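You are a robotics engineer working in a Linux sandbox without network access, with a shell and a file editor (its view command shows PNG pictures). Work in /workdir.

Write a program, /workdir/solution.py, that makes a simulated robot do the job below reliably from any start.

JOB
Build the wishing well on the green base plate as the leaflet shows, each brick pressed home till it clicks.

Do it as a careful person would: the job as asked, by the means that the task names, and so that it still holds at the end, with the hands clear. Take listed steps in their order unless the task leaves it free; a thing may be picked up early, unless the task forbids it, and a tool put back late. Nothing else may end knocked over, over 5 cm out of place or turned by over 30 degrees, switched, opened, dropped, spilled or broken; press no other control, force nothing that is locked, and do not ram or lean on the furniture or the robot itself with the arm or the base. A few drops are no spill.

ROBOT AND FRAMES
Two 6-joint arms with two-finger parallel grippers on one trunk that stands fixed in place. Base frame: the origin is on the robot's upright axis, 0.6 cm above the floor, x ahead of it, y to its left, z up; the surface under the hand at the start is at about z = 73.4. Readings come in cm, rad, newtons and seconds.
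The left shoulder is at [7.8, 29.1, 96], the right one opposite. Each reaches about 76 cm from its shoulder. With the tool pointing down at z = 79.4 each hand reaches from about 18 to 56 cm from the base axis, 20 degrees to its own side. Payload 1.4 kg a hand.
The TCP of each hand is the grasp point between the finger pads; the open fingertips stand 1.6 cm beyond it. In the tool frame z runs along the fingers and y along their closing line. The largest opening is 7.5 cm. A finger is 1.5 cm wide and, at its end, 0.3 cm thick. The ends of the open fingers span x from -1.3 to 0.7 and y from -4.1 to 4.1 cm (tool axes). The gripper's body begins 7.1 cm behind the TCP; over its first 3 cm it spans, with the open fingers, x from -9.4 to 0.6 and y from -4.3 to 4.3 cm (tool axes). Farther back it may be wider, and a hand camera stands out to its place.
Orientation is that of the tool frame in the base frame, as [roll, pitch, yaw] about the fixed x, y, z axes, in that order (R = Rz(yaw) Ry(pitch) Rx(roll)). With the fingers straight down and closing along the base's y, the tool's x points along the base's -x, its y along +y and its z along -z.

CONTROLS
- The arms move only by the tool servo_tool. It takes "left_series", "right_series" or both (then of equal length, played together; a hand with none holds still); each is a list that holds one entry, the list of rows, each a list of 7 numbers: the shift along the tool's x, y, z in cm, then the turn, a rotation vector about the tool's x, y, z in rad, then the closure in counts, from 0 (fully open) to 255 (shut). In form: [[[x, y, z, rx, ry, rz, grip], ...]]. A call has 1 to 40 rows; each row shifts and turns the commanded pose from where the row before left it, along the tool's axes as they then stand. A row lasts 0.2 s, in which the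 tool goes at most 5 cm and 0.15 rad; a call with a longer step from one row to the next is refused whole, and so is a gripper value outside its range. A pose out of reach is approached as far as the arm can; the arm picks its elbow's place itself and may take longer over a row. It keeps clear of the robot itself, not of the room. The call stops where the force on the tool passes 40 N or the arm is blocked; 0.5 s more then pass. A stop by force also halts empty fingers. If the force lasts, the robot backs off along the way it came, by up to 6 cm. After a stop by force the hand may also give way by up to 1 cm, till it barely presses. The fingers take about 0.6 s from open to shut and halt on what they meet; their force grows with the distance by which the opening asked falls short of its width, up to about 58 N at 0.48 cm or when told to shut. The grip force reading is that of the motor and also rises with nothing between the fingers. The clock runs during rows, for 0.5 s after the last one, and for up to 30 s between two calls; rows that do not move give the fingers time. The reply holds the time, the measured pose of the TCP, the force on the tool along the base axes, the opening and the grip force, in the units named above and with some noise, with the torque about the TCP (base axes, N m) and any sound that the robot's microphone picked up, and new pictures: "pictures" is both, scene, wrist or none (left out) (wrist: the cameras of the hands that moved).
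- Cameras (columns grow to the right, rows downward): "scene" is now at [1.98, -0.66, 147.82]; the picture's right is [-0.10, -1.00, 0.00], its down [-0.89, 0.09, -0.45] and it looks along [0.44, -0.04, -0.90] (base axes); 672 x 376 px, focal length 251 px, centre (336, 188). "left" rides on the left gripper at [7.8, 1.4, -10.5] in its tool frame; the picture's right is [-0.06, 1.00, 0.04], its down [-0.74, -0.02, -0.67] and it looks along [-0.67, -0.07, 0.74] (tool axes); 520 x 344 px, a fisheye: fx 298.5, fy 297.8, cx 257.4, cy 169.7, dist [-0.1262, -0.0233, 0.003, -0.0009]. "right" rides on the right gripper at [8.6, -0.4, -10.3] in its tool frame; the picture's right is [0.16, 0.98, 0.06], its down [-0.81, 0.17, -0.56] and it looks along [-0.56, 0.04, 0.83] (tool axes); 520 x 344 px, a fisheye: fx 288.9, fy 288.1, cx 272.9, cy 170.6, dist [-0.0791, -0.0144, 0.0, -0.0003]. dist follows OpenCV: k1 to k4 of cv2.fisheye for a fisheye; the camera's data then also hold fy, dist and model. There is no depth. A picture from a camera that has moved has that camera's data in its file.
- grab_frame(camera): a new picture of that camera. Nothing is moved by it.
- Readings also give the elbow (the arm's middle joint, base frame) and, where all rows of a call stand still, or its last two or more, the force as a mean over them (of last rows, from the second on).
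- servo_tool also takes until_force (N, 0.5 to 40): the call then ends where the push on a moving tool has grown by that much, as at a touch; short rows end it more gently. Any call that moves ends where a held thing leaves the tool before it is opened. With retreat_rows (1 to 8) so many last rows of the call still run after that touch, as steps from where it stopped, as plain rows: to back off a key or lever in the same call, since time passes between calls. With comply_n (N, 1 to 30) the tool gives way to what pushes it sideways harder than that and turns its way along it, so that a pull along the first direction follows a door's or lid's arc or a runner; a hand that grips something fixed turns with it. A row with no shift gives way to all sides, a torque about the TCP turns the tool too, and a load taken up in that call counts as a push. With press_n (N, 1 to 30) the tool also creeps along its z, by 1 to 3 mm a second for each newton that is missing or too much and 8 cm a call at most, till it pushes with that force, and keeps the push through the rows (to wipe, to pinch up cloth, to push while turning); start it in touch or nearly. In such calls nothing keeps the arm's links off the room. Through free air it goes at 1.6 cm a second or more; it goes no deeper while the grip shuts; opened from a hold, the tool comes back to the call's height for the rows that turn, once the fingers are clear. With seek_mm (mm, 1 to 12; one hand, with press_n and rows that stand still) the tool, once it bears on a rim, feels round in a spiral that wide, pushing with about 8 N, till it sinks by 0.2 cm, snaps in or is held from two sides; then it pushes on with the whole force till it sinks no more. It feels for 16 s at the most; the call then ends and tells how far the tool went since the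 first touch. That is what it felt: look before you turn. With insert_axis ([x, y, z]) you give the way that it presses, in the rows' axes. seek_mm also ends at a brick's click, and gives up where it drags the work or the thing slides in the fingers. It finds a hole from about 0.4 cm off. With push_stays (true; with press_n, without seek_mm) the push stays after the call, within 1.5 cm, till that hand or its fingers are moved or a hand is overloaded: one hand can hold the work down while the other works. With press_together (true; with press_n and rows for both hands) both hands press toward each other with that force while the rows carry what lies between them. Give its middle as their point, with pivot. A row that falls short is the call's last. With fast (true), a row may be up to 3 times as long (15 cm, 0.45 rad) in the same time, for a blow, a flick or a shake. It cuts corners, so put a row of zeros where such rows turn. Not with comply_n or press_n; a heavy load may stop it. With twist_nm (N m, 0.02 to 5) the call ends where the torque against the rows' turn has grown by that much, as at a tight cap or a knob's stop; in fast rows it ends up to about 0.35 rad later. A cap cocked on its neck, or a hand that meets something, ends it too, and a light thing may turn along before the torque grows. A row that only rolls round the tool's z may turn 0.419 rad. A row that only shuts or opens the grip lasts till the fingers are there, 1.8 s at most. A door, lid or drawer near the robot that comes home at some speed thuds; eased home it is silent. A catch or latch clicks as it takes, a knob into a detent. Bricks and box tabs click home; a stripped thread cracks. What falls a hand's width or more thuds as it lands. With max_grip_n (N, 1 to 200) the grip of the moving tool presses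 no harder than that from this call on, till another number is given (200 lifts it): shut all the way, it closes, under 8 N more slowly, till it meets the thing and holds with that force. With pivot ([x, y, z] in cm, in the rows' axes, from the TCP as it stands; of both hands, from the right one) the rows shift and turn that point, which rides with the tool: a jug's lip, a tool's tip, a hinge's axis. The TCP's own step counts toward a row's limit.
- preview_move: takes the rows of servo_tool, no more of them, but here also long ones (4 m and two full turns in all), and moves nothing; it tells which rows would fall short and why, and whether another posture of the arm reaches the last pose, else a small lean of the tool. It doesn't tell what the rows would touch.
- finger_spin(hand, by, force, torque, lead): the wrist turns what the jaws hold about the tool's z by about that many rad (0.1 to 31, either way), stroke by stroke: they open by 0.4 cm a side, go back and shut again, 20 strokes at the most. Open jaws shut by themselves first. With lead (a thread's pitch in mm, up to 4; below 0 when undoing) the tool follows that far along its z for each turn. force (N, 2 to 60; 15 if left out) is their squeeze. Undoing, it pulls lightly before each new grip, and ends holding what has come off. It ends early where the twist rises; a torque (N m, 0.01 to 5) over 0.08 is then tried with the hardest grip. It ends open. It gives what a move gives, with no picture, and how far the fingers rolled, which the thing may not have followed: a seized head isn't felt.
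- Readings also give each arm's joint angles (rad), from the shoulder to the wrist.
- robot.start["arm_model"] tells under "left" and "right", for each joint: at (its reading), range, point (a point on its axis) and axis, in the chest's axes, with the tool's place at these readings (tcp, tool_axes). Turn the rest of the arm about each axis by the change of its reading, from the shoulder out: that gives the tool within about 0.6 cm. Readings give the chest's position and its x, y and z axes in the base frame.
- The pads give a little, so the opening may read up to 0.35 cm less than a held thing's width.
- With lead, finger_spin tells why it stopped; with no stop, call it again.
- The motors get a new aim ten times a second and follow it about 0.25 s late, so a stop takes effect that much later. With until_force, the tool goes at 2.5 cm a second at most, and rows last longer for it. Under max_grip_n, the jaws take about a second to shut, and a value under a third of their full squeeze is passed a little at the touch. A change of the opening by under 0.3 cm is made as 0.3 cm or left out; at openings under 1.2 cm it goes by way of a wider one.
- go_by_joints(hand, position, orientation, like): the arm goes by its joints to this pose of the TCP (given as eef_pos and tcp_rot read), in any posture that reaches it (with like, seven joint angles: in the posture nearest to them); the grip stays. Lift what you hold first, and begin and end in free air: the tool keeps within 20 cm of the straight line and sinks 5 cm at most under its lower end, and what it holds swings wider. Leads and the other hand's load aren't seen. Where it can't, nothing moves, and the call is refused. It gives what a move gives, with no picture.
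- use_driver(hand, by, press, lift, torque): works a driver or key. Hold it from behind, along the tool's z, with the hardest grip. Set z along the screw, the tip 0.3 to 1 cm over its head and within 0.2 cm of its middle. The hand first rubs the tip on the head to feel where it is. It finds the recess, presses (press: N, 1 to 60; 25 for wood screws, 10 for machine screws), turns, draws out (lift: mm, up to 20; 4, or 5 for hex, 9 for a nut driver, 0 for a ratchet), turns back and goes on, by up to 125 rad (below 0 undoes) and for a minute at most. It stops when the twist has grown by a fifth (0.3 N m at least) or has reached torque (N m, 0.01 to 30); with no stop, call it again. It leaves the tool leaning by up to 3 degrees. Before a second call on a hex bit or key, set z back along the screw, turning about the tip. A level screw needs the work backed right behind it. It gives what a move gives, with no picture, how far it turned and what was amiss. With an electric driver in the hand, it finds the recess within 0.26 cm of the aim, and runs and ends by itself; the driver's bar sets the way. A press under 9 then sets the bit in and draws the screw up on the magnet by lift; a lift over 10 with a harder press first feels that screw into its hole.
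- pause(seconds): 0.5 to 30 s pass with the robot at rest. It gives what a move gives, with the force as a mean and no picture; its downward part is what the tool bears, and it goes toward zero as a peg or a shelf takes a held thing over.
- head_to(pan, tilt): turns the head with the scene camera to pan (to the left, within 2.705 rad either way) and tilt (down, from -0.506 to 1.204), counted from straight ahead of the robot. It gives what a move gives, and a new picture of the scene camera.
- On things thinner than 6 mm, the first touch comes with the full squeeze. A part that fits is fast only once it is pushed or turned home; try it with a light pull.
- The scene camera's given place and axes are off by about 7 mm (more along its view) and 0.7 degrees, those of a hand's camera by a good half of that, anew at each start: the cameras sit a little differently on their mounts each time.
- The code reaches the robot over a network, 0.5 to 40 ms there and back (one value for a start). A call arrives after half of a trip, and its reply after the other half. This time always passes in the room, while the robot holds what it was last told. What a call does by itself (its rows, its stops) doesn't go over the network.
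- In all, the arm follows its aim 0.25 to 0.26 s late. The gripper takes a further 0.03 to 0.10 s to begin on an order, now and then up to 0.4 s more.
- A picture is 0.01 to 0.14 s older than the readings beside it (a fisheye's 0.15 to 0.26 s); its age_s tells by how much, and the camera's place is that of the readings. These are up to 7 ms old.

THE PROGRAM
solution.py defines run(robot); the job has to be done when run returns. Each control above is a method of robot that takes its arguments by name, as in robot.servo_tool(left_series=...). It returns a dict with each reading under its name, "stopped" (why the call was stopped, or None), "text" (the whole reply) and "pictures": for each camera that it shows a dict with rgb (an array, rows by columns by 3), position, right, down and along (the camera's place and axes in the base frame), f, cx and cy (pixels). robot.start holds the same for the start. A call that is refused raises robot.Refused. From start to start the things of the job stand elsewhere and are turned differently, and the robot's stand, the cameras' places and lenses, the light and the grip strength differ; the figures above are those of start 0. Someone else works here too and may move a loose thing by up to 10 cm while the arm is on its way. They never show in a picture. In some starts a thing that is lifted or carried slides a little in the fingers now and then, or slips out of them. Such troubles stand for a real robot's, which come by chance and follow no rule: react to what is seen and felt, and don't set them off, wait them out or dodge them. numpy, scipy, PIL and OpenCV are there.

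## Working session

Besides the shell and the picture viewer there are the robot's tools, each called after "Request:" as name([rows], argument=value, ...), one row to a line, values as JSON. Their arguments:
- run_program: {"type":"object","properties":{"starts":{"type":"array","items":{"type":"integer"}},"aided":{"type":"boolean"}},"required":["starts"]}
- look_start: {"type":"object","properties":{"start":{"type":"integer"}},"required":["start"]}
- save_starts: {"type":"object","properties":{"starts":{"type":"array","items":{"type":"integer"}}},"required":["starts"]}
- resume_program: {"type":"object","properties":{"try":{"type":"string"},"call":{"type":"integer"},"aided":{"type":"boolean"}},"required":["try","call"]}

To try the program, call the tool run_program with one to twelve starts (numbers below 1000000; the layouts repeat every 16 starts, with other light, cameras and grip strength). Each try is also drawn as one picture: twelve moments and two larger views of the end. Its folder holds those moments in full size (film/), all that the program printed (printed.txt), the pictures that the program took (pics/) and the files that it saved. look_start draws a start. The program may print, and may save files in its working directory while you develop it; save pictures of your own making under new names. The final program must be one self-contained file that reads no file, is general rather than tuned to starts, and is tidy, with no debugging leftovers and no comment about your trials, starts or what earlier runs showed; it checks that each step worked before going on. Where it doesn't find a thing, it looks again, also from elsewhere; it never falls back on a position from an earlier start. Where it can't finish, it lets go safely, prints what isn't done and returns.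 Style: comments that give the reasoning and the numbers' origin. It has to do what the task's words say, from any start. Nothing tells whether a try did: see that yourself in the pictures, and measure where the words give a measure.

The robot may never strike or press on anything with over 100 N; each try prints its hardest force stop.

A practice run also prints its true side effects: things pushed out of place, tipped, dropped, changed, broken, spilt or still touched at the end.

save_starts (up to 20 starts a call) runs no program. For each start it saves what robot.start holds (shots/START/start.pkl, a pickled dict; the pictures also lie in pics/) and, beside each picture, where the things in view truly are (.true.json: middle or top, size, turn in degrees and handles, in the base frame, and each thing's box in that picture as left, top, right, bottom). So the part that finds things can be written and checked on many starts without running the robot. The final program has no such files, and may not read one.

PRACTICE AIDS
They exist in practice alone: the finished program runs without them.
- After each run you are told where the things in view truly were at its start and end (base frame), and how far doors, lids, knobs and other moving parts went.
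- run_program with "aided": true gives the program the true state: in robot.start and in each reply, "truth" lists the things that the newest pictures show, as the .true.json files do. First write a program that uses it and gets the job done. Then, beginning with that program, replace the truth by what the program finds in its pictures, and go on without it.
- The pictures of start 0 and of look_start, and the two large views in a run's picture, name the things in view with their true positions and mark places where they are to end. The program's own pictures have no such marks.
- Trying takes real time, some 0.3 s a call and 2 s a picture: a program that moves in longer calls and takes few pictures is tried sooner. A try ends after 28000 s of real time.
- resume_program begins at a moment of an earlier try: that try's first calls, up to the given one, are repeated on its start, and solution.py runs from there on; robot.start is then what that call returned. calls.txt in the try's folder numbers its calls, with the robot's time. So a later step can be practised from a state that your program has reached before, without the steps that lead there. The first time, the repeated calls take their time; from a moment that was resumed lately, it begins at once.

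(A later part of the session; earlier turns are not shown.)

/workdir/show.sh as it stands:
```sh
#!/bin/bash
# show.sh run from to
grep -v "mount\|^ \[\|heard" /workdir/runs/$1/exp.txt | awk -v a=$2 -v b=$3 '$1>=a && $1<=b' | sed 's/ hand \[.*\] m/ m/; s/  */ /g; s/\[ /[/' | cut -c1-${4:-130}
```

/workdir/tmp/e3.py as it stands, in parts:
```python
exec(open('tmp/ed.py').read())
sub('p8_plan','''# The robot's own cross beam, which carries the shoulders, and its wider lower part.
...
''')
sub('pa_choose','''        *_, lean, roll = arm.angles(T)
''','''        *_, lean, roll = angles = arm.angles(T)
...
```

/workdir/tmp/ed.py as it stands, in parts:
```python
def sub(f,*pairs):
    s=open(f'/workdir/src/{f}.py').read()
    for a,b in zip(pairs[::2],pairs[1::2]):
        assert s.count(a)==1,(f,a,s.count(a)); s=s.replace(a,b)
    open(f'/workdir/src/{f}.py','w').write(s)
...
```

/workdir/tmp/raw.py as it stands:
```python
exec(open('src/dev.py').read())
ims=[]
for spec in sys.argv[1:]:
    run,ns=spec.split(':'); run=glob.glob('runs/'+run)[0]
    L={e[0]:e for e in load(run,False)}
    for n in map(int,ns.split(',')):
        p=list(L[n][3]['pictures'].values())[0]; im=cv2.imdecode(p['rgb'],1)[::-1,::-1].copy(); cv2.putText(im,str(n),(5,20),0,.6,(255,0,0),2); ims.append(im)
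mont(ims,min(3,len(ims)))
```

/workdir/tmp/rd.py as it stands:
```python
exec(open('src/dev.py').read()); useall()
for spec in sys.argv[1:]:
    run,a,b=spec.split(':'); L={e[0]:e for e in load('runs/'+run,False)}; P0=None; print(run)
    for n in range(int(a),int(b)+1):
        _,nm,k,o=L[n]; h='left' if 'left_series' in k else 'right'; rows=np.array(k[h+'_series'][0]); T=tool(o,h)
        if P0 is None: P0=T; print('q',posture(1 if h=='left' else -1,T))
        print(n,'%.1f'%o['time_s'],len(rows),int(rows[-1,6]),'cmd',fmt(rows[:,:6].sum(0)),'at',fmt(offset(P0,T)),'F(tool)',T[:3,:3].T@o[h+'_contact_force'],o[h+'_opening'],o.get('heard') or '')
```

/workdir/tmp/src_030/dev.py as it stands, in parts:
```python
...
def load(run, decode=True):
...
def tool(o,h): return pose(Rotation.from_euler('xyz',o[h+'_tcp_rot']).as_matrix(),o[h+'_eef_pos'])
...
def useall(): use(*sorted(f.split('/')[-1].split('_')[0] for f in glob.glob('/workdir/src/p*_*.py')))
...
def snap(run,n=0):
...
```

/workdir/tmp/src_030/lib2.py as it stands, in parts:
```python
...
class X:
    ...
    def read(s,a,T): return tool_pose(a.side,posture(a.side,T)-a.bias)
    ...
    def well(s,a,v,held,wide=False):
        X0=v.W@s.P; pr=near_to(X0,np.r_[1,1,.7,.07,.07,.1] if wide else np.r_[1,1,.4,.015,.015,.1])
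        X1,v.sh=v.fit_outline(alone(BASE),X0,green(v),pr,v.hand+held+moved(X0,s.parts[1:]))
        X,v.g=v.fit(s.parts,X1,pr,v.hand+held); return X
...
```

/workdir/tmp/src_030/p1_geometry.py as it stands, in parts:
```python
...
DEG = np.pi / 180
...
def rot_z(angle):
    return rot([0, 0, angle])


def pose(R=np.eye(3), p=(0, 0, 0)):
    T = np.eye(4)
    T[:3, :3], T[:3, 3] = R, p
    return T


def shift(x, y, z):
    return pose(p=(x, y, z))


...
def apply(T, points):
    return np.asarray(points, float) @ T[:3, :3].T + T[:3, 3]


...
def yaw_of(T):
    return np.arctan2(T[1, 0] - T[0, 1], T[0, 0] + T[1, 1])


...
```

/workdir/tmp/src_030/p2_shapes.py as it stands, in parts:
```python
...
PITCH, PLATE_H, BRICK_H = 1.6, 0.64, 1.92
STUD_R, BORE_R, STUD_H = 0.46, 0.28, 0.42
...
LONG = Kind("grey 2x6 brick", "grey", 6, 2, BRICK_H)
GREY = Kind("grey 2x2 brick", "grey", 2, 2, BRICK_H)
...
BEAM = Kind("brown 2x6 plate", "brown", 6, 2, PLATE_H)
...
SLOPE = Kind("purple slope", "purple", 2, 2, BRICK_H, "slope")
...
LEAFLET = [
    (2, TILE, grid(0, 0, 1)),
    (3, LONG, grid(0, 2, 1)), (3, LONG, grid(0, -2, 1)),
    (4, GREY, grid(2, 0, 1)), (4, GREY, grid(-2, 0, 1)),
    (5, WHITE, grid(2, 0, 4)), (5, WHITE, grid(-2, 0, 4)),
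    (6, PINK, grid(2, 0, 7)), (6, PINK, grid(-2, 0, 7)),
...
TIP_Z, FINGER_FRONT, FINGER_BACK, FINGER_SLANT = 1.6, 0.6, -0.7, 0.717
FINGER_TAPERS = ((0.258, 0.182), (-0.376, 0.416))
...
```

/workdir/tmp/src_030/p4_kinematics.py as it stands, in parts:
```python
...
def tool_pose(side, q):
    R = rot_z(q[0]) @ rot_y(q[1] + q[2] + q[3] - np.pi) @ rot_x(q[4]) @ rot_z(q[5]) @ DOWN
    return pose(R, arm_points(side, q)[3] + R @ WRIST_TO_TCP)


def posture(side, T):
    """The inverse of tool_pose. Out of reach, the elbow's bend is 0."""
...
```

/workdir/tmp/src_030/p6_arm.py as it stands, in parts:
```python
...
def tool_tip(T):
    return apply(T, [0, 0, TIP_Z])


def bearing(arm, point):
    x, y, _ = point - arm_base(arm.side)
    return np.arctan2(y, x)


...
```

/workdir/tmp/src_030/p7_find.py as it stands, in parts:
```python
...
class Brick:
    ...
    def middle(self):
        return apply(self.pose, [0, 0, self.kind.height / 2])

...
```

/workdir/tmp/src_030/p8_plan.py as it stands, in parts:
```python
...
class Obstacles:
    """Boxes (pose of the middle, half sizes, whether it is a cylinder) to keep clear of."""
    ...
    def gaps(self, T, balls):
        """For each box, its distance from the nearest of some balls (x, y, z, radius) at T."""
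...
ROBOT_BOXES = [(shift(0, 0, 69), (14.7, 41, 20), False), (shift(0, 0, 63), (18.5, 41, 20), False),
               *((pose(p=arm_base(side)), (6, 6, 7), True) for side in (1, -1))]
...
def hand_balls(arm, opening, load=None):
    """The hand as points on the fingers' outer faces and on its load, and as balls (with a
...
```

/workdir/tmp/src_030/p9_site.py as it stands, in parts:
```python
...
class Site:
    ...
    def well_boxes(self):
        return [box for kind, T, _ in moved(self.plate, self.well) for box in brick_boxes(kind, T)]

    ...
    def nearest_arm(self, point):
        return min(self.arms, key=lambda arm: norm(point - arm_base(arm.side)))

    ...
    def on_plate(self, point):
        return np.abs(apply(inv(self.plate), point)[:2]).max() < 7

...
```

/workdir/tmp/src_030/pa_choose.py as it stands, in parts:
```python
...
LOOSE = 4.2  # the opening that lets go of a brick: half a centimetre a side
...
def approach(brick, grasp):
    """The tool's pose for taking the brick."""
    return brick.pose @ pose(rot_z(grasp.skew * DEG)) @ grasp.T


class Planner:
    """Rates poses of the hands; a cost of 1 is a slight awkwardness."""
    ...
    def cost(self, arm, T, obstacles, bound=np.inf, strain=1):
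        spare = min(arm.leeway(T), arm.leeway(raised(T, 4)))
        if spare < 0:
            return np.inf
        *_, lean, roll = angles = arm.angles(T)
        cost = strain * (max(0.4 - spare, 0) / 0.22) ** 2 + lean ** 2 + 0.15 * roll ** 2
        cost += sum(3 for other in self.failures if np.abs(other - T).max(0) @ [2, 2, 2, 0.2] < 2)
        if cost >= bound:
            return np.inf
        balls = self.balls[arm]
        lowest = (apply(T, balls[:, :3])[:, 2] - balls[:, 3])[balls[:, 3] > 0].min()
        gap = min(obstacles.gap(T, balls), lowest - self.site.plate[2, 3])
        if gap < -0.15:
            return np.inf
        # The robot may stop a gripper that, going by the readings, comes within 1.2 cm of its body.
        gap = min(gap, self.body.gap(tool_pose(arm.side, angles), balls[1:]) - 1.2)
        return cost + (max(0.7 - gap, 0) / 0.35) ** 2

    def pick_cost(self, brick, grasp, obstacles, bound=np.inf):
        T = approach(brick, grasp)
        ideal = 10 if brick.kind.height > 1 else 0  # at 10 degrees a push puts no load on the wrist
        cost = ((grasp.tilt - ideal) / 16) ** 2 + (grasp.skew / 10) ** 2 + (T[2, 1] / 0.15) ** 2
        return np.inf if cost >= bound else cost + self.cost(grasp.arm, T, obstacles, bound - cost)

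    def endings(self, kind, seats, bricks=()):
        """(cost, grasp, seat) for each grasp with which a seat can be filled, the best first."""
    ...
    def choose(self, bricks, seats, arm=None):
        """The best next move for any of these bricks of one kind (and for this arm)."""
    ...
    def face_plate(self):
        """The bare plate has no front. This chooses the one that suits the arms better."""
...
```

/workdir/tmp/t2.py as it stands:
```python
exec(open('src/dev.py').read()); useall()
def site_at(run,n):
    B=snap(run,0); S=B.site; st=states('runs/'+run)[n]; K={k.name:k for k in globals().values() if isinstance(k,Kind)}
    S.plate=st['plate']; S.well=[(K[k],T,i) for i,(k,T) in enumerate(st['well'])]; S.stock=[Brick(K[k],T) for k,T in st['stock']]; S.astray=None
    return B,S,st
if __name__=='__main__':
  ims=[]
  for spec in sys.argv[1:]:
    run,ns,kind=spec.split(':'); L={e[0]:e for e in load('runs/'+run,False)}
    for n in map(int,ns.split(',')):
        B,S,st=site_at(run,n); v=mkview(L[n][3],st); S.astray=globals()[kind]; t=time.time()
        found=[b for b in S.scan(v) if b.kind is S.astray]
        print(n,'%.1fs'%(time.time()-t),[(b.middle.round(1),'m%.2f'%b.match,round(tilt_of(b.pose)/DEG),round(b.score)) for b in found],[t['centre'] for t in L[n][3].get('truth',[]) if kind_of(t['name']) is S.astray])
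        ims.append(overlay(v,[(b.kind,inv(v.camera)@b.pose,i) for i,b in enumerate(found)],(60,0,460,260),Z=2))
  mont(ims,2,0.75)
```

```bash
cd /workdir; export OMP_NUM_THREADS=1 OPENBLAS_NUM_THREADS=1; python tmp/raw.py 030_start164:606,620,1127,1137,1147,1152; cat src/p8_plan.py
```

```text
# --------------------------------------------------------------------------------------
# Room for the hand, and the choice of a grasp
# --------------------------------------------------------------------------------------

class Obstacles:
    """Boxes (pose of the middle, half sizes, whether it is a cylinder) to keep clear of."""

    def __init__(self, boxes):
        self.inverse = np.array([inv(T)[:3] for T, _, _ in boxes])
        self.half = np.array([half for _, half, _ in boxes], float)[:, :, None]
        self.round = np.array([is_round for _, _, is_round in boxes])

    def gaps(self, T, balls):
        """For each box, its distance from the nearest of some balls (x, y, z, radius) at T."""
        local = self.inverse[:, :, :3] @ apply(T, balls[:, :3]).T + self.inverse[:, :, 3:]
        local[self.round, 0] = np.hypot(local[self.round, 0], local[self.round, 1])
        local[self.round, 1] = 0
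        beyond = np.abs(local) - self.half
        distance = np.linalg.norm(beyond.clip(0), axis=1) + beyond.max(1).clip(max=0)
        return (distance - balls[:, 3]).min(1)

    def gap(self, T, balls):
        return self.gaps(T, balls).min()


def brick_boxes(kind, T):
    """A brick's body and the block of its studs."""
    is_round, (hx, hy), inset = kind.form == "round", kind.half, PITCH / 2 - STUD_R
    return [(T @ shift(0, 0, kind.height / 2), (hx, hy, kind.height / 2), is_round),
            (T @ shift(0, 0, kind.top / 2), (hx - inset, hy - inset, kind.top / 2), is_round)]


def brick_balls(kind, T=np.eye(4)):
    """Points all round a brick."""
    (hx, hy), count = kind.half, 7 if kind.long else 3
    points = list(product(np.linspace(-hx, hx, count), (-hy, 0, hy), (0, kind.height)))
    return np.c_[apply(T, points), np.zeros(len(points))]


# The robot's own cross beam, its wider lower part, and the shoulders that it carries.
ROBOT_BOXES = [(shift(0, 0, 69), (14.7, 41, 20), False), (shift(0, 0, 63), (18.5, 41, 20), False),
               *((pose(p=arm_base(side)), (6, 6, 7), True) for side in (1, -1))]


def tray_boxes(tray):
    """The tray's rim, and the leaflet, whose foot is 3 cm behind it and which leans back."""
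    hx, hy = tray.half
    leaflet = tray.frame @ shift(hx + 3, 0, -TRAY_FLOOR) @ pose(rot_y(30 * DEG))
    return ([(tray.frame @ shift(way * hx, 0, 0), (0.35, hy, TRAY_RIM), False) for way in (-1, 1)]
            + [(tray.frame @ shift(0, way * hy, 0), (hx, 0.35, TRAY_RIM), False) for way in (-1, 1)]
            + [(leaflet @ shift(10, 0, 15), (10, hy, 15), False)])


def hand_balls(arm, opening, load=None):
    """The hand as points on the fingers' outer faces and on its load, and as balls (with a
    margin) for the camera, which comes first, and the gripper's body."""
    balls = [(*arm.mount[:3, 3], 3.2), (-4.4, 0, -12, 4.5)]
    balls += [(x, y, -7.6, 1.95) for x in (-8.2, -5.6, -3, -0.4) for y in (-4.5, -1.5, 1.5, 4.5)]
    for up in (0, 0.45, 0.9, 1.4, 2, 3, 4.2, 5.5):
        out = opening / 2 + max(thickness + growth * up for thickness, growth in FINGER_TAPERS)
        across = np.linspace(FINGER_BACK - FINGER_SLANT * up, FINGER_FRONT, 3)
        balls += [(x, way * out, TIP_Z - up, 0) for x in across for way in (-1, 1)]
    return np.concatenate([balls, brick_balls(load.kind, load.pose)]) if load else np.array(balls)
```

View /workdir/tmp/m.png

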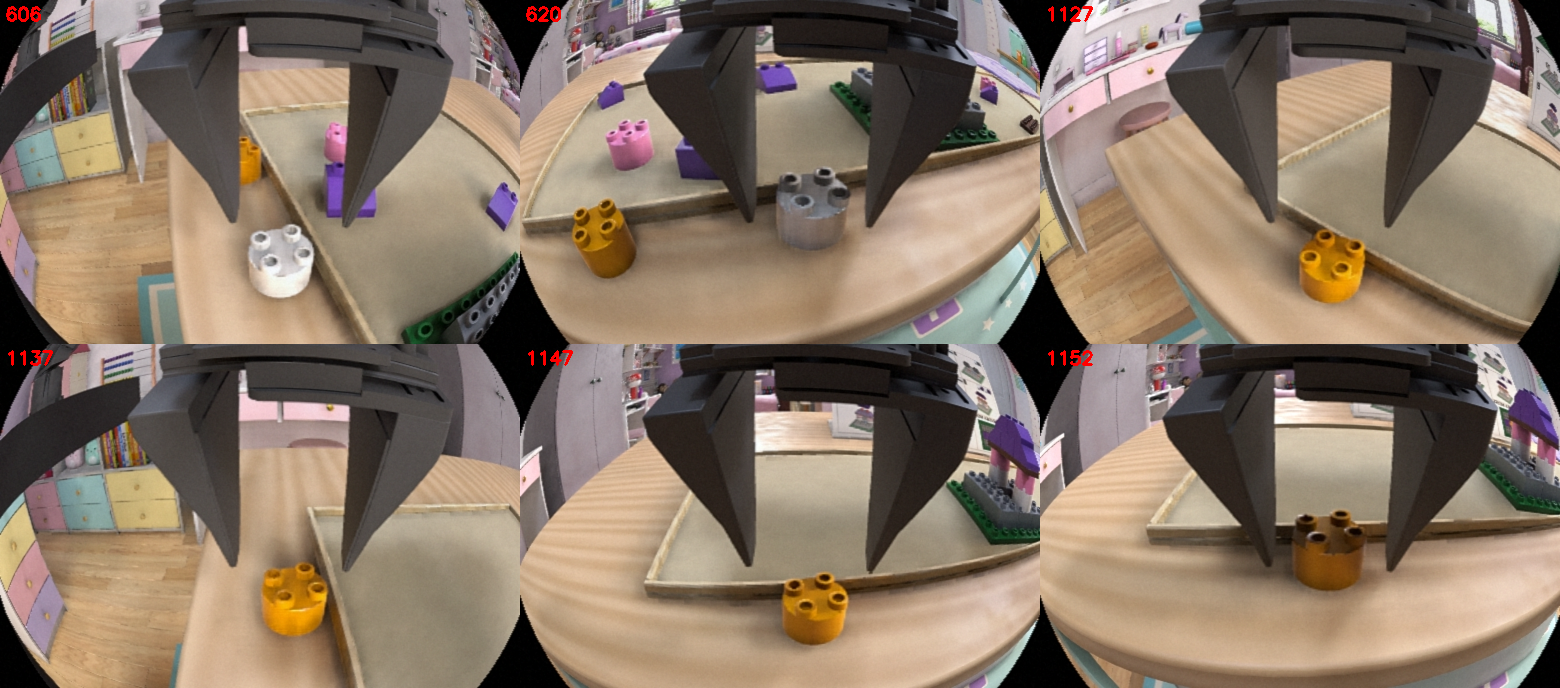

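```bash
cd /workdir; export OMP_NUM_THREADS=1 OPENBLAS_NUM_THREADS=1; sh show.sh 030_start147 511 570 170; python tmp/raw.py 030_start147:$(grep -E "hover|refine" runs/030_start147/exp.txt | awk '$1>514{printf "%s%s", s, $1; s=","}' | cut -d, -f1-6); python tmp/rd.py 030_start147:517:524
```

```text
511 hover []
511 TROUBLE the pink round brick is not where it was
514 sweep [32. -17. 75.] 9 [(array([ 29., -22., 79.]), 0.85, 179)]
514 STEP 6 pink round brick t=791 cost 71.3 [28.51 -22.17 78.98]
516 hover [('pink round brick', 0.92, 175, array([-0. , -0.1, 0.2]))]
516 grasp right 135 0 cost 67.1 [38.43 -33.01 76.4 ]
518 refine [-0.1 -0.1 -1.2| 0.0 -0.1 0.0] 0.91
523 down 1.56 F 4.2 True
523 TROUBLE the fingers came down on something
524 STEP 6 pink round brick t=830 cost 70.2 [28.47 -22.2 79.26]
526 hover [('pink round brick', 0.91, 175, array([-0., 0., -0.]))]
526 grasp right 135 0 cost 70.1 [38.43 -33.01 76.4 ]
528 refine [0.0 0.4 -0.6|-0.0 -0.0 -1.3] 0.90
533 down 1.56 F 3.6 True
533 TROUBLE the fingers came down on something
534 STEP 6 pink round brick t=848 cost 67.3 [28.47 -22.19 79.28]
536 hover [('pink round brick', 0.86, 177, array([0.1, 0.1, -0.1]))]
536 grasp right 135 0 cost 71.2 [38.43 -33.01 76.4 ]
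538 refine [-0.7 -0.6 -0.4| 0.1 0.1 -1.0] 0.90
542 down 1.43 F 2.8 True
542 TROUBLE the fingers came down on something
543 STEP 6 pink round brick t=873 cost 71.2 [28.46 -22.13 79.22]
545 hover [('pink round brick', 0.92, 177, array([0.1, -0.1, 0.1]))]
545 grasp right 135 0 cost 72.2 [38.43 -33.01 76.4 ]
547 refine [1.7 -0.5 0.8|-0.0 0.1 -0.9] 0.75
551 down 1.78 F 5.1 True
551 TROUBLE the fingers came down on something
552 STEP 6 pink round brick t=895 cost 71.4 [28.49 -22.03 79.19]
554 hover [('pink round brick', 0.9, 177, array([0.2, 0.4, -0. ]))]
554 grasp right 135 0 cost 68.8 [41.08 -27.43 76.4 ]
556 refine [0.2 3.2 -0.5|-0.3 0.1 1.9] 0.89
560 down 1.27 F 2.6 True
560 TROUBLE the fingers came down on something
563 END sim 930 s cpu 254 s real 2121 s
030_start147
q [ 0.01  0.82  1.44  1.57  0.33 -0.46]
517 824.0 4 122 cmd [-19.4  1.9 20.0| 1.8  2.2  5.4] at [ 0.0  0.0  0.0| 0.0  0.0  0.0] F(tool) [ 0.37  0.7  -1.09] 3.87 
518 824.7 1 122 cmd [ 0.0  0.0  0.0| 0.0  0.0  0.0] at [ 0.0  0.1  0.0| 0.0  0.0  0.0] F(tool) [ 0.21 -0.56 -0.03] 3.87 
519 825.5 1 122 cmd [-6.0  0.3  4.8| 0.1  0.0  0.0] at [-5.3 -0.4  4.7| 0.2  0.2  0.2] F(tool) [ 2.05 -0.24 -1.08] 3.87 
520 826.3 1 122 cmd [-3.1  1.6  5.6|-0.1  0.2 -0.1] at [-9.2  1.0  9.5| 0.2  0.1  0.1] F(tool) [-0.01 -0.49 -0.24] 3.87 
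521 827.0 1 122 cmd [-5.8 -1.0  3.6| 0.0 -0.2  0.1] at [-13.9  0.6 13.6| 0.1  0.2  0.2] F(tool) [ 0.77  0.01 -0.1 ] 3.87 
522 827.7 1 122 cmd [-3.3  1.5  5.1| 0.2 -0.0 -0.1] at [-14.3  1.8 15.7| 0.1  0.4  0.2] F(tool) [ 1.31 -1.02 -1.16] 3.87 
523 828.4 1 122 cmd [-3.2 -0.8  1.9|-0.2  0.0  0.1] at [-15.0  1.4 15.1| 0.2  0.7  0.1] F(tool) [ 2.83 -1.64 -2.98] 3.87 
524 829.6 3 122 cmd [32.1 -1.7 -32.8|-0.2  0.5  0.0] at [ 7.2 -1.2 -7.2| 0.4  1.0  0.2] F(tool) [-1.84 -0.21 -0.51] 3.87 
```

View /workdir/tmp/m.png

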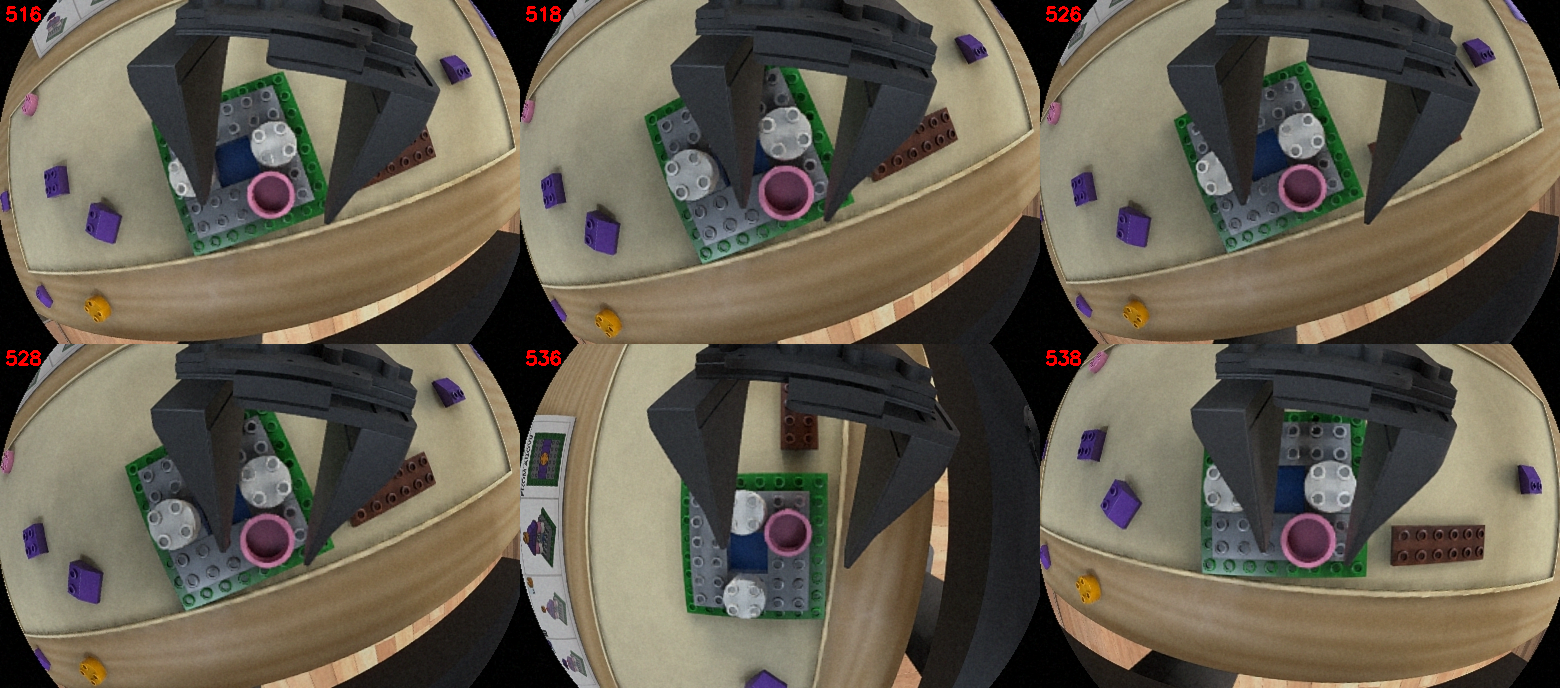

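```bash
cd /workdir; export OMP_NUM_THREADS=1 OPENBLAS_NUM_THREADS=1; cat > tmp/g1.py <<'E'
exec(open('tmp/t2.py').read().split("if __name__")[0])
run='030_start147'; L={e[0]:e for e in load('runs/'+run,False)}
for m,n in ((518,523),(528,533),(538,542),(547,551),(556,560)):
    B,S,st=site_at(run,m); arm=S.arms[1]; o=L[n][3]; T=tool_pose(-1,posture(-1,tool(o,'right'))+st['bias']); op=o['right_opening']
    ob=Obstacles(S.well_boxes()); balls=hand_balls(arm,op)
    dense=np.array([(x,w*(op/2+s*max(t+g*u for t,g in FINGER_TAPERS)),TIP_Z-u,0) for u in np.arange(0,9,.25) for x in (FINGER_BACK-FINGER_SLANT*u,FINGER_FRONT) for w in(-1,1) for s in (0,.5,1)])
    for nm,b in (('model',balls),('dense',dense)):
        g=np.array([ob.gaps(T,x[None]) for x in b]); i,j=np.unravel_index(g.argmin(),g.shape)
        print(n,nm,'gap %.2f'%g.min(),b[i],S.well[j//2][0].name,'lowest %.2f'%((apply(T,b[:,:3])[:,2]-b[:,3]).min()-S.plate[2,3]))
    print('   tool z',T[:3,2],'tip',tool_tip(T),'plate',S.plate[:3,3])
E
python tmp/g1.py
```

```text
523 model gap 0.87 [-2.13  2.56 -0.4   0.  ] white round brick lowest 3.98
523 dense gap 0.36 [-2.49  1.94 -0.9   0.  ] white round brick lowest 4.61
   tool z [-0.61  0.32 -0.72] tip [ 28.09 -21.91  79.79] plate [ 31.99 -20.35  74.53]
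533 model gap 0.91 [-2.13  2.56 -0.4   0.  ] white round brick lowest 4.03
533 dense gap 0.40 [-2.49  1.94 -0.9   0.  ] white round brick lowest 4.62
   tool z [-0.61  0.32 -0.73] tip [ 28.13 -21.86  79.81] plate [ 31.99 -20.35  74.53]
542 model gap 0.87 [-2.13 -2.56 -0.4   0.  ] white round brick lowest 4.24
542 dense gap 0.44 [-2.31 -1.94 -0.65  0.  ] white round brick lowest 4.57
   tool z [-0.67  0.05 -0.74] tip [ 27.98 -22.16  79.66] plate [ 31.99 -20.35  74.53]
551 model gap 0.37 [-1.02  2.27  1.15  0.  ] white round brick lowest 3.85
551 dense gap 0.34 [-1.24  2.33  0.85  0.  ] white round brick lowest 4.85
   tool z [ 0.13  0.7  -0.7 ] tip [ 28.84 -21.14  79.99] plate [ 31.99 -20.35  74.53]
560 model gap 0.04 [-0.7  -2.19  1.6   0.  ] white round brick lowest 4.17
560 dense gap 0.04 [-0.7  -2.19  1.6   0.  ] white round brick lowest 4.48
   tool z [-0.14 -0.67 -0.73] tip [ 28.55 -22.55  79.5 ] plate [ 31.99 -20.35  74.53]
```

```bash
cd /workdir; export OMP_NUM_THREADS=1 OPENBLAS_NUM_THREADS=1; cat tmp/plan2.py; cat > tmp/pc.py <<'E'
# choices of the planner at the snapshots of runs
exec(open('src/dev.py').read()); useall()
import io
def snaps(run):
    f=open('runs/'+run+'/snaps.pkl','rb'); ks=[]
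    while True:
        try: ks.append(pickle.load(f)[0])
        except EOFError: return ks
for run in sys.argv[1:]:
    for k in snaps(run):
        B=snap(run,k)
        if B.pending: continue
        B.planner.balls={arm: hand_balls(arm, LOOSE) for arm in B.site.arms}; B.planner.body=Obstacles(ROBOT_BOXES)
        step,kind,_=B.to_do[0]; seats=[s for a,b,s in B.to_do if (a,b)==(step,kind)]
        bricks=[b for b in B.site.stock if b.kind is kind]; bricks=[b for b in bricks if B.site.on_plate(b.middle)] or bricks
        if not bricks: continue
        m=B.planner.choose(bricks,seats)
        print(run,k,kind.name,'|',m.brick and (m.brick.middle.round(),m.grasp.arm.name,m.grasp.tilt,m.grasp.skew,round(yaw_of(approach(m.brick,m.grasp))/DEG),'seat' if m.spot is None else 'relay'),'|','%.1f'%m.cost,flush=True)
E
R="030_start147 030_start164 030_start145 030_start152"
timeout 280 python tmp/pc.py $R > tmp/o1.txt 2>&1 &
sleep 3; python - <<'E'
exec(open('tmp/ed.py').read())
sub('p8_plan','''    """A brick's body and the block of its studs."""
    is_round, (hx, hy), inset = kind.form == "round", kind.half, PITCH / 2 - STUD_R
''','''    """A brick's body and the block of its studs, which on a round one reach the rim."""
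    is_round, (hx, hy) = kind.form == "round", kind.half
    inset = 0 if is_round else PITCH / 2 - STUD_R
''','''    """The hand as points on the fingers' outer faces and on its load, and as balls (with a
    margin) for the camera, which comes first, and the gripper's body."""''','''    """The hand as points on the fingers' outer faces and backs and on its load, and as balls
    (with a margin) for the camera, which comes first, and the gripper's body."""''',
'''        balls += [(x, way * out, TIP_Z - up, 0) for x in across for way in (-1, 1)]
''','''        points = [(x, out) for x in across] + [(across[0], opening / 2)] * (up > 1)
        balls += [(x, way * y, TIP_Z - up, 0) for x, y in points for way in (-1, 1)]
''')
sub('pa_choose','''        return cost + (max(0.7 - gap, 0) / 0.35) ** 2
''','''        # More room than is needed still counts a little: the tray's rim is known only to 1 cm.
        return cost + (max(0.7 - gap, 0) / 0.35) ** 2 + max(2 - gap, 0) / 3
''')
E
timeout 280 python tmp/pc.py $R > tmp/o2.txt 2>&1; wait; wc -l tmp/o1.txt tmp/o2.txt; python - <<'E'
for a,b in zip(open('/workdir/tmp/o1.txt'),open('/workdir/tmp/o2.txt')):
    if a.split('|')[1]!=b.split('|')[1]: print(a.strip().replace('array',''),'=>',b.split('|',1)[1].strip().replace('array',''))
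E
```

```text
exec(open('src/dev.py').read()); useall()
log=lambda *a:print(*a,end=' ')
for run in sys.argv[1:]:
    t0=time.time(); B=snap(run); site=B.site
    pl=Planner(site); print(run,end=': '); pl.face_plate(); todo=list(LEAFLET)
    while todo:
        step,K,_=todo[0]; same=[e for e in todo if e[:2]==(step,K)]; bs=[b for b in site.stock if b.kind is K]; e=same[0]; txt=K.name.split()[0][:2]+':'
        for k in range(4 if bs else 0):
            try: m=pl.choose(bs,[e[2] for e in same])
            except Trouble: txt+='NOSEAT'; break
            if m.brick is None:
                try: a,Tt,way=pl.rake(bs[0])
                except Trouble: txt+='NONE'; site.stock.remove(bs[0]); break
                bs[0].pose=shift(*way)@bs[0].pose; txt+='RAKE%s%.0f%s>'%(a.name[0],np.degrees(np.arccos(-Tt[2,2])),way[:2].round()); continue
            txt+='%s%d%s'%(m.grasp.arm.name[0].upper(),m.grasp.tilt,'s%d'%m.grasp.skew if m.grasp.skew else '')
            if m.seat is not None: txt+='(%.0f)'%m.cost; site.stock.remove(m.brick); e=min(same,key=lambda e:norm(e[2][:3,3]-m.seat[:3,3])); break
            m.brick.pose=m.spot; txt+='>'
        todo=[x for x in todo if x is not e]; site.well.append((K,e[2],len(site.well))); print(txt,end=' ')
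    print('%.0fs'%(time.time()-t0))
  29 tmp/o1.txt
  28 tmp/o2.txt
  57 total
030_start147 352 white round brick | (([ 41., -39.,  75.]), 'right', 10, 0, -1, 'seat') | 0.0 => (([ 41., -39.,  75.]), 'right', 10, 0, -23, 'seat') | 0.3
030_start147 524 pink round brick | (([ 28., -22.,  79.]), 'right', 135, 0, -21, 'relay') | 70.2 => (([ 28., -22.,  79.]), 'right', 140, 0, 98, 'relay') | 75.4
030_start147 534 pink round brick | (([ 28., -22.,  79.]), 'right', 130, 0, -100, 'relay') | 67.3 => (([ 28., -22.,  79.]), 'right', 140, 0, 98, 'relay') | 75.2Traceback (most recent call last):
  File "<stdin>", line 2, in <module>
IndexError: list index out of range
```

```bash
cd /workdir; tail -16 tmp/o1.txt | cut -c1-170; tail -16 tmp/o2.txt | cut -c1-170; diff -r tmp/src_030 src | grep -c '^[<>]'
```

```text
030_start147 543 pink round brick | (array([ 28., -22.,  79.]), 'right', 135, 0, -1, 'relay') | 71.2
030_start147 552 pink round brick | (array([ 28., -22.,  79.]), 'right', 135, 0, -2, 'relay') | 71.4
030_start164 35 blue tile | (array([ 66., -25.,  73.]), 'right', 30, 0, 12, 'relay') | 14.1
030_start164 59 blue tile | (array([ 56., -39.,  74.]), 'right', 10, 0, -10, 'seat') | 6.1
030_start164 107 grey 2x6 brick | (array([ 65., -43.,  75.]), 'right', 30, -12, 1, 'relay') | 9.6
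030_start164 159 grey 2x6 brick | (array([39.,  2., 74.]), 'right', 10, 0, 93, 'seat') | 1.4
030_start164 221 grey 2x6 brick | (array([ 65., -43.,  75.]), 'right', 30, 0, 12, 'relay') | 9.3
030_start164 250 grey 2x6 brick | (array([ 59., -39.,  75.]), 'right', 15, 0, -10, 'seat') | 1.6
030_start164 352 grey 2x2 brick | (array([ 47., -11.,  75.]), 'right', 20, 0, 8, 'seat') | 2.5
Traceback (most recent call last):
  File "/workdir/tmp/pc.py", line 17, in <module>
    m=B.planner.choose(bricks,seats)
  File "/workdir/src/pa_choose.py", line 176, in choose
    if not endings:
        ^^^^^^^^^^^
Trouble: no hand gets at the seat
030_start147 534 pink round brick | (array([ 28., -22.,  79.]), 'right', 140, 0, 98, 'relay') | 75.2
030_start147 543 pink round brick | (array([ 28., -22.,  79.]), 'right', 135, 0, -1, 'relay') | 75.8
030_start147 552 pink round brick | (array([ 28., -22.,  79.]), 'right', 135, 0, -2, 'relay') | 76.5
030_start164 35 blue tile | (array([ 66., -25.,  73.]), 'right', 30, 0, 12, 'relay') | 15.2
030_start164 59 blue tile | (array([ 56., -39.,  74.]), 'right', 10, 0, -10, 'seat') | 6.8
030_start164 107 grey 2x6 brick | (array([ 65., -43.,  75.]), 'right', 30, -12, 1, 'relay') | 10.3
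030_start164 159 grey 2x6 brick | (array([39.,  2., 74.]), 'right', 10, 0, 93, 'seat') | 2.3
030_start164 221 grey 2x6 brick | (array([ 65., -43.,  75.]), 'right', 30, 0, 12, 'relay') | 10.0
030_start164 250 grey 2x6 brick | (array([ 59., -39.,  75.]), 'right', 15, 0, -10, 'seat') | 2.1
030_start164 352 grey 2x2 brick | (array([ 47., -11.,  75.]), 'right', 20, 0, 8, 'seat') | 3.6
Traceback (most recent call last):
  File "/workdir/tmp/pc.py", line 17, in <module>
    m=B.planner.choose(bricks,seats)
  File "/workdir/src/pa_choose.py", line 177, in choose
    raise Trouble("no hand gets at the seat")
Trouble: no hand gets at the seat
55
```

```bash
cd /workdir; export OMP_NUM_THREADS=1 OPENBLAS_NUM_THREADS=1; python - <<'E'
exec(open('tmp/ed.py').read())
sub('pa_choose','''        cost = ((grasp.tilt - ideal) / 16) ** 2 + (grasp.skew / 10) ** 2 + (T[2, 1] / 0.15) ** 2
''','''        slant = abs(grasp.tilt - ideal) / 16  # large on a toppled brick, yet room must still count
        cost = slant * min(slant, 4) + (grasp.skew / 10) ** 2 + (T[2, 1] / 0.15) ** 2
''')
E
sed "s#exec(open('src/dev.py').read())#exec(open('src/dev.py').read().replace('/workdir/src/','/workdir/tmp/src_030/'))#" tmp/plan2.py > tmp/plan2old.py
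R=$(ls -d runs/030_* | sed 's#runs/##')
timeout 550 python tmp/plan2old.py $R > tmp/o1.txt 2>&1 &
timeout 550 python tmp/plan2.py $R > tmp/o2.txt 2>&1; wait; paste -d'\n' tmp/o1.txt tmp/o2.txt | cut -c10-400
```

```text
145: facing [47. 49.] bl:R0(6) gr:R10(1) gr:L20>R10(1) gr:R10(1) gr:R10(1) wh:R20(1) wh:R25(3) pi:R15(0) pi:R30>R10(0) br:R5(0) pu:L10>R10(0) pu:R10(0) pu:R10(0) pu:L10>R10(0) pu:L10>R10(0) ye:R10(0) 7s
145: facing [56. 57.] bl:R0(7) gr:R10(2) gr:L20>R10(2) gr:R10(2) gr:R10(2) wh:R20(1) wh:R25(3) pi:R15(1) pi:R30>R10(0) br:R5(1) pu:L10>R10(0) pu:R15(1) pu:R10(1) pu:L10>R10(0) pu:L10>R10(1) ye:R10(1) 7s
147: facing [43. 44.] bl:R0(6) gr:R10(2) gr:R25(3) gr:R10(1) gr:R10(1) wh:R10(0) wh:L10>R10(0) pi:R10(0) pi:R25(1) br:R0(0) pu:R10(0) pu:R10(0) pu:R10(0) pu:L10>R10(0) pu:L-25>R10(0) ye:L-25>R10(0) 4s
147: facing [52. 52.] bl:R0(6) gr:R10(2) gr:R25(3) gr:R10(2) gr:R10(2) wh:R10(0) wh:L20(2) pi:R10(1) pi:R25(2) br:R0(1) pu:R10(1) pu:R10(1) pu:R15(1) pu:L10>R10(1) pu:L-25>R10(1) ye:L-25>R10(1) 4s
149: facing [48. 56.] bl:R5(6) gr:R10(2) gr:RAKEl25[-9.  5.]>L20>R10(1) gr:R10(2) gr:R30s-12>R10(2) wh:R20(1) wh:L10>R10(0) pi:R10(0) pi:L20>R10(0) br:R5(2) pu:R15(0) pu:R10(0) pu:R20(0) pu:R25(2) pu:L10>R10(0) ye:L10>R15(0) 7s
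149: facing [56. 65.] bl:R5(6) gr:R10(3) gr:RAKEl25[-9.  5.]>L20>R10(2) gr:R10(2) gr:R30s-12>R10(2) wh:R20(1) wh:L10>R10(1) pi:R10(0) pi:L20>R10(0) br:R5(3) pu:R15(1) pu:R10(1) pu:R20(1) pu:R25(3) pu:L10>R15(1) ye:L10>R15(0) 7s
150: facing [221. 231.] bl:R20(7) gr:L15(1) gr:R15(2) gr:R10(1) gr:NOSEAT wh:R10(0) wh:L15(1) pi:R10(0) pi:L25(1) br:R0(1) pu:L20(1) pu:R15(1) pu:L25(2) pu:L20(1) pu:L0>L25(1) ye:L25(1) 3s
150: facing [228. 238.] bl:R20(8) gr:L15(2) gr:R15(2) gr:R10(2) gr:NOSEAT wh:R10(0) wh:L15(1) pi:L15(0) pi:R10(1) br:R0(1) pu:L20(2) pu:R15(1) pu:L25(2) pu:L20(1) pu:L0>L25(1) ye:L25(1) 3s
152: facing [14. 14.] bl:R5(6) gr:L10(1) gr:R10(1) gr:L10(1) gr:L10(1) wh:L10(0) wh:L10(0) pi:L10(0) pi:R15(0) br:L10(1) pu:L-10s-24>L10(0) pu:R20(1) pu:R15(3) pu:R0>L15(0) pu:L0>L10(0) ye:L15(0) 5s
152: facing [22. 22.] bl:R5(6) gr:L10(2) gr:R10(2) gr:L10(2) gr:L10(2) wh:L10(1) wh:L10(1) pi:L10(0) pi:R15(0) br:L10(1) pu:L-10s-24>L10(0) pu:R20(2) pu:R15(4) pu:R0>L15(1) pu:L0>L15(1) ye:L15(1) 6s
153: facing [30. 37.] bl:R5(6) gr:R10(2) gr:L25(3) gr:R10(1) gr:R25(2) wh:L20(1) wh:L25(4) pi:R10(0) pi:R15(0) br:R-10(4) pu:R10(0) pu:R10(0) pu:R15(1) pu:L25(2) pu: ye:R20(1) 2s
153: facing [39. 46.] bl:R5(6) gr:R10(2) gr:L25(4) gr:R10(2) gr:R25(3) wh:L20(1) wh:L25(5) pi:R10(0) pi:R15(1) br:R-10(5) pu:R10(1) pu:R15(1) pu:R15(1) pu:L25(3) pu: ye:R20(1) 2s
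155: facing [12. 14.] bl:R5(6) gr:R10(1) gr: gr:L10(1) gr:L10(1) wh:L10(0) wh:L10(0) pi:R10(0) pi:L10(0) br:R10(0) pu:L10(0) pu:R10(0) pu:R15(0) pu:L10(2) pu:L-5(5) ye:L10(0) 2s
155: facing [21. 22.] bl:R5(7) gr:R10(2) gr: gr:L10(2) gr:L10(2) wh:L10(0) wh:L10(0) pi:L10(0) pi:R15(1) br:R10(0) pu:L10(1) pu:R15(1) pu:R15(1) pu:L10(3) pu:L-5(6) ye:L10(1) 2s
157: facing [47. 49.] bl:R5(6) gr:R10(1) gr:L10>R10(1) gr:R15(2) gr:R15(2) wh:R10(0) wh:L25(3) pi:R10(0) pi:R25(1) br:R0(0) pu:R10(0) pu:R0(0) pu:R5(1) pu:R20(1) pu:L10>R15(0) ye:R10(0) 3s
157: facing [56. 58.] bl:R5(6) gr:R10(2) gr:L10>R10(2) gr:R15(2) gr:R15(2) wh:R10(1) wh:L10>R10(1) pi:R10(0) pi:R25(1) br:R0(0) pu:R10(1) pu:R0(1) pu:R10(2) pu:R20(2) pu:L10>R15(1) ye:R10(0) 3s
158: facing [48. 51.] bl:R30>R5(6) gr:R25(5) gr:R30s24>R10(1) gr:R10(2) gr:RAKEl30[-9.  5.]>L20>R15(2) wh:R15(1) wh:L20>R15(0) pi:RAKEr35[-8.  0.]>R25(1) pi:RAKEl35[-7.  4.]>L25>R15(0) br:R10(1) pu:L10>R15(0) pu:R10(0) pu:R10>R15(0) pu:L10>R15(0) pu:R30>R10(0) ye:L30>R15(0) 16s
158: facing [56. 59.] bl:R30>R5(6) gr:R25(5) gr:R30s24>R10(2) gr:R10(2) gr:RAKEl30[-9.  5.]>L20>R15(2) wh:R15(1) wh:L20>R15(1) pi:RAKEr35[-10.   0.]>R25(2) pi:RAKEl35[-7.  4.]>L25>R15(1) br:R10(1) pu:L10>R10(0) pu:R15(1) pu:R10>R15(1) pu:L10>R10(0) pu:R30>R15(1) ye:L30>R15(0) 16s
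163: facing [43. 44.] bl:R0(6) gr:R10(2) gr:R25(3) gr:R10(1) gr:R10(1) wh:R10(0) wh:L10>R10(0) pi:R10(0) pi:R25(1) br:R0(0) pu:R10(0) pu:R10(0) pu:R10(0) pu:L10>R10(0) pu: ye:R-25>R10(0) 4s
163: facing [51. 52.] bl:R0(6) gr:R10(2) gr:R25(3) gr:R10(2) gr:R10(2) wh:R10(0) wh:L20(2) pi:R10(0) pi:R25(2) br:R0(1) pu:R10(1) pu:R10(1) pu:R15(1) pu:L10>R10(1) pu: ye:R-25>R10(1) 4s
164: facing [58. 82.] bl:R30>R10(6) gr:R30>R15(1) gr: gr:R10(2) gr:R25(6) wh:L10>R10(0) wh: pi:R20(0) pi:L10>R10(0) br:R10(4) pu:R30>R15(0) pu:R20(0) pu:R20(0) pu:RAKEl25[-7.  4.]>R25(4) pu: ye:R15(0) 7s
164: facing [66. 90.] bl:R30>R10(7) gr:R30s-12>R15(2) gr: gr:R10(2) gr:R25(7) wh:L10>R10(1) wh: pi:R20(1) pi:L10>R20(1) br:R10(5) pu:R30>R15(0) pu:R20(1) pu:R20(1) pu:RAKEl25[-7.  4.]>R25(4) pu: ye:R15(1) 6s
180: facing [55. 78.] bl:R25(11) gr:L10>R10(1) gr:R30s-12>R20(2) gr:R10(2) gr:R0(5) wh:L10>R10(0) wh:L10>R20(1) pi:R20(0) pi:L10>R10(0) br:R10(1) pu:R25(5) pu:R20(0) pu:R20(1) pu:L30s-12>R15(0) pu:RAKEl25[-7.  4.]>R25(3) ye:R15(0) 8s
180: facing [64. 86.] bl:R25(12) gr:L10>R10(2) gr:R30s-12>R20(2) gr:R10(2) gr:R0(6) wh:L10>R10(1) wh:L10>R20(1) pi:R20(1) pi:L10>R20(1) br:R10(2) pu:R25(6) pu:R20(1) pu:R20(1) pu:L30s-12>R15(1) pu:RAKEl25[-7.  4.]>R25(4) ye:R15(1) 8s
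```

```bash
cd /workdir; export OMP_NUM_THREADS=1 OPENBLAS_NUM_THREADS=1; cat src/p4_kinematics.py; grep -h "bearings" runs/02[789]_*/exp.txt runs/030_*/exp.txt | sed 's/.*\] \[/[/; s/cost.*//' | python -c "
import sys,numpy as np
B=np.array([[float(x) for x in l.strip(' []\n').split()] for l in sys.stdin]).reshape(-1,6); print(len(B),B.mean(0).round(1),B.std(0).round(1),np.abs(B).max(0)); np.save('tmp/biases.npy',np.radians(B))"
cat > tmp/mc.py <<'E'
exec(open('src/dev.py').read()); useall()
log=lambda *a:None
BI=np.load('tmp/biases.npy'); rng=np.random.default_rng(0)
for run in sys.argv[2:]:
    B=snap(run); site=B.site; P0=site.plate; site.stock=[]; res=[]
    for it in range(int(sys.argv[1])):
        for a in site.arms: a.bias=BI[rng.integers(len(BI))]*rng.choice([-1,1])
        site.plate=shift(*rng.normal(0,0.5,2),0)@P0@pose(rot_z(rng.normal(0,2)*DEG)); pl=Planner(site); del site.well[1:]; pl.face_plate(); P=site.plate; row=[]
        for d in (0,1.4,3):
            m=P[:3,3]; site.plate=shift(*rot_z(bearing(site.nearest_arm(m),m))@[-d,0,0])@P; del site.well[1:]; w=0
            for _,k,seat in LEAFLET:
                if k in (GREY,LONG,BEAM,SLOPE):
                    e=pl.endings(k,[seat]); w=max(w,e[0][0] if e else 99)
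                site.well.append((k,seat,len(site.well)))
            row.append(w)
        res.append(row)
    res=np.array(res); print(run,int(run.split('start')[1])%16,'unreachable',(res>90).mean(0),'median',np.median(res,0),flush=True)
E
timeout 560 python tmp/mc.py 24 030_start150 030_start164 030_start145 029_start138 > tmp/o1.txt 2>&1 &
timeout 560 python tmp/mc.py 12 030_start149 030_start158 029_start135 028_start66 028_start64 030_start153 028_start76 030_start155 > tmp/o2.txt 2>&1; wait; cat tmp/o1.txt tmp/o2.txt
```

```text
# --------------------------------------------------------------------------------------
# The arms' geometry (from arm_model)
# --------------------------------------------------------------------------------------

# A posture is six angles: the base's turn, the upper arm's lean, the elbow's bend, and the
# wrist's pitch, sideways lean and roll.
UPPER_ARM, FOREARM, SHOULDER_OUT, WRIST_LINK = 26.4, 25.224, 2.0, 7.4
WRIST_TO_TCP = np.array([4.4, 0.0, 16.63])
# The elbow is kept from stretching out, where it might fold to its other side.
LOWEST = np.array([-2.5, -1.5, 0.24, -1.28, -1.5, -2.05])
HIGHEST = np.array([2.5, 2.0, 2.8, 1.77, 1.5, 2.05])


def arm_base(side):
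    return np.array([6.0, 30.0 * side, 96.0])


def arm_points(side, q):
    """Shoulder, elbow, forearm's end and wrist in the base frame."""
    leans = np.cumsum(q[1:4])
    lengths = np.array([UPPER_ARM, FOREARM, WRIST_LINK])
    out = SHOULDER_OUT + np.r_[0, np.cumsum(lengths * np.sin(leans))]
    up = np.r_[0, np.cumsum(lengths * np.cos(leans))]
    return arm_base(side) + np.c_[out * np.cos(q[0]), out * np.sin(q[0]), up]


def tool_pose(side, q):
    R = rot_z(q[0]) @ rot_y(q[1] + q[2] + q[3] - np.pi) @ rot_x(q[4]) @ rot_z(q[5]) @ DOWN
    return pose(R, arm_points(side, q)[3] + R @ WRIST_TO_TCP)


def posture(side, T):
    """The inverse of tool_pose. Out of reach, the elbow's bend is 0."""
    wrist = T[:3, 3] - T[:3, :3] @ WRIST_TO_TCP - arm_base(side)
    turn = np.arctan2(wrist[1], wrist[0])
    M = rot_z(-turn) @ T[:3, :3] @ DOWN
    pitch = np.arctan2(M[0, 2], M[2, 2])
    out = np.hypot(wrist[0], wrist[1]) - SHOULDER_OUT + WRIST_LINK * np.sin(pitch)
    up = wrist[2] + WRIST_LINK * np.cos(pitch)
    stretch = (out ** 2 + up ** 2 - UPPER_ARM ** 2 - FOREARM ** 2) / (2 * UPPER_ARM * FOREARM)
    bend = np.arccos(min(1, max(-1, stretch)))
    lean = np.arctan2(out, up) - np.arctan2(FOREARM * np.sin(bend),
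                                            UPPER_ARM + FOREARM * np.cos(bend))
    return np.array([turn, lean, bend, pitch + np.pi - lean - bend,
                     -np.arcsin(M[1, 2]), np.arctan2(M[1, 0], M[1, 1])])


def leeway(q):
    """How far the posture is from the nearest end of a joint's range."""
    return min((q - LOWEST).min(), (HIGHEST - q).min())


def jacobian(side, q):
    """The TCP's shift and turn (base axes) for each joint's turn."""
    T = tool_pose(side, q)
    steps = np.array([offset(T, tool_pose(side, q + d * 1e-4)) / 1e-4 for d in np.eye(6)]).T
    return np.r_[T[:3, :3] @ steps[:3], T[:3, :3] @ steps[3:]]


88 [-0.1  0.1  0.4 -0.2 -0.5 -0.4] [0.9 0.4 0.5 2.3 1.1 1.8] [1.8 1.1 1.3 5.7 2.5 4.7]
030_start150 6 unreachable [0. 0. 0.] median [1.89 1.88 1.86]
030_start164 4 unreachable [0.17 0.   0.  ] median [5.42 2.47 2.16]
030_start145 1 unreachable [0. 0. 0.] median [1.94 1.93 1.92]
029_start138 10 unreachable [0. 0. 0.] median [1.86 1.86 1.85]
030_start149 5 unreachable [0. 0. 0.] median [2.13 2.08 2.07]
030_start158 14 unreachable [0. 0. 0.] median [2.08 2.03 2.  ]
029_start135 7 unreachable [0. 0. 0.] median [2.12 2.11 2.11]
028_start66 2 unreachable [0. 0. 0.] median [2.03 2.03 2.02]
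028_start64 0 unreachable [0. 0. 0.] median [1.89 1.88 1.86]
030_start153 9 unreachable [0. 0. 0.] median [2.01 1.92 1.89]
028_start76 12 unreachable [0. 0. 0.] median [1.83 1.82 1.82]
030_start155 11 unreachable [0. 0. 0.] median [1.87 1.87 1.86]
```

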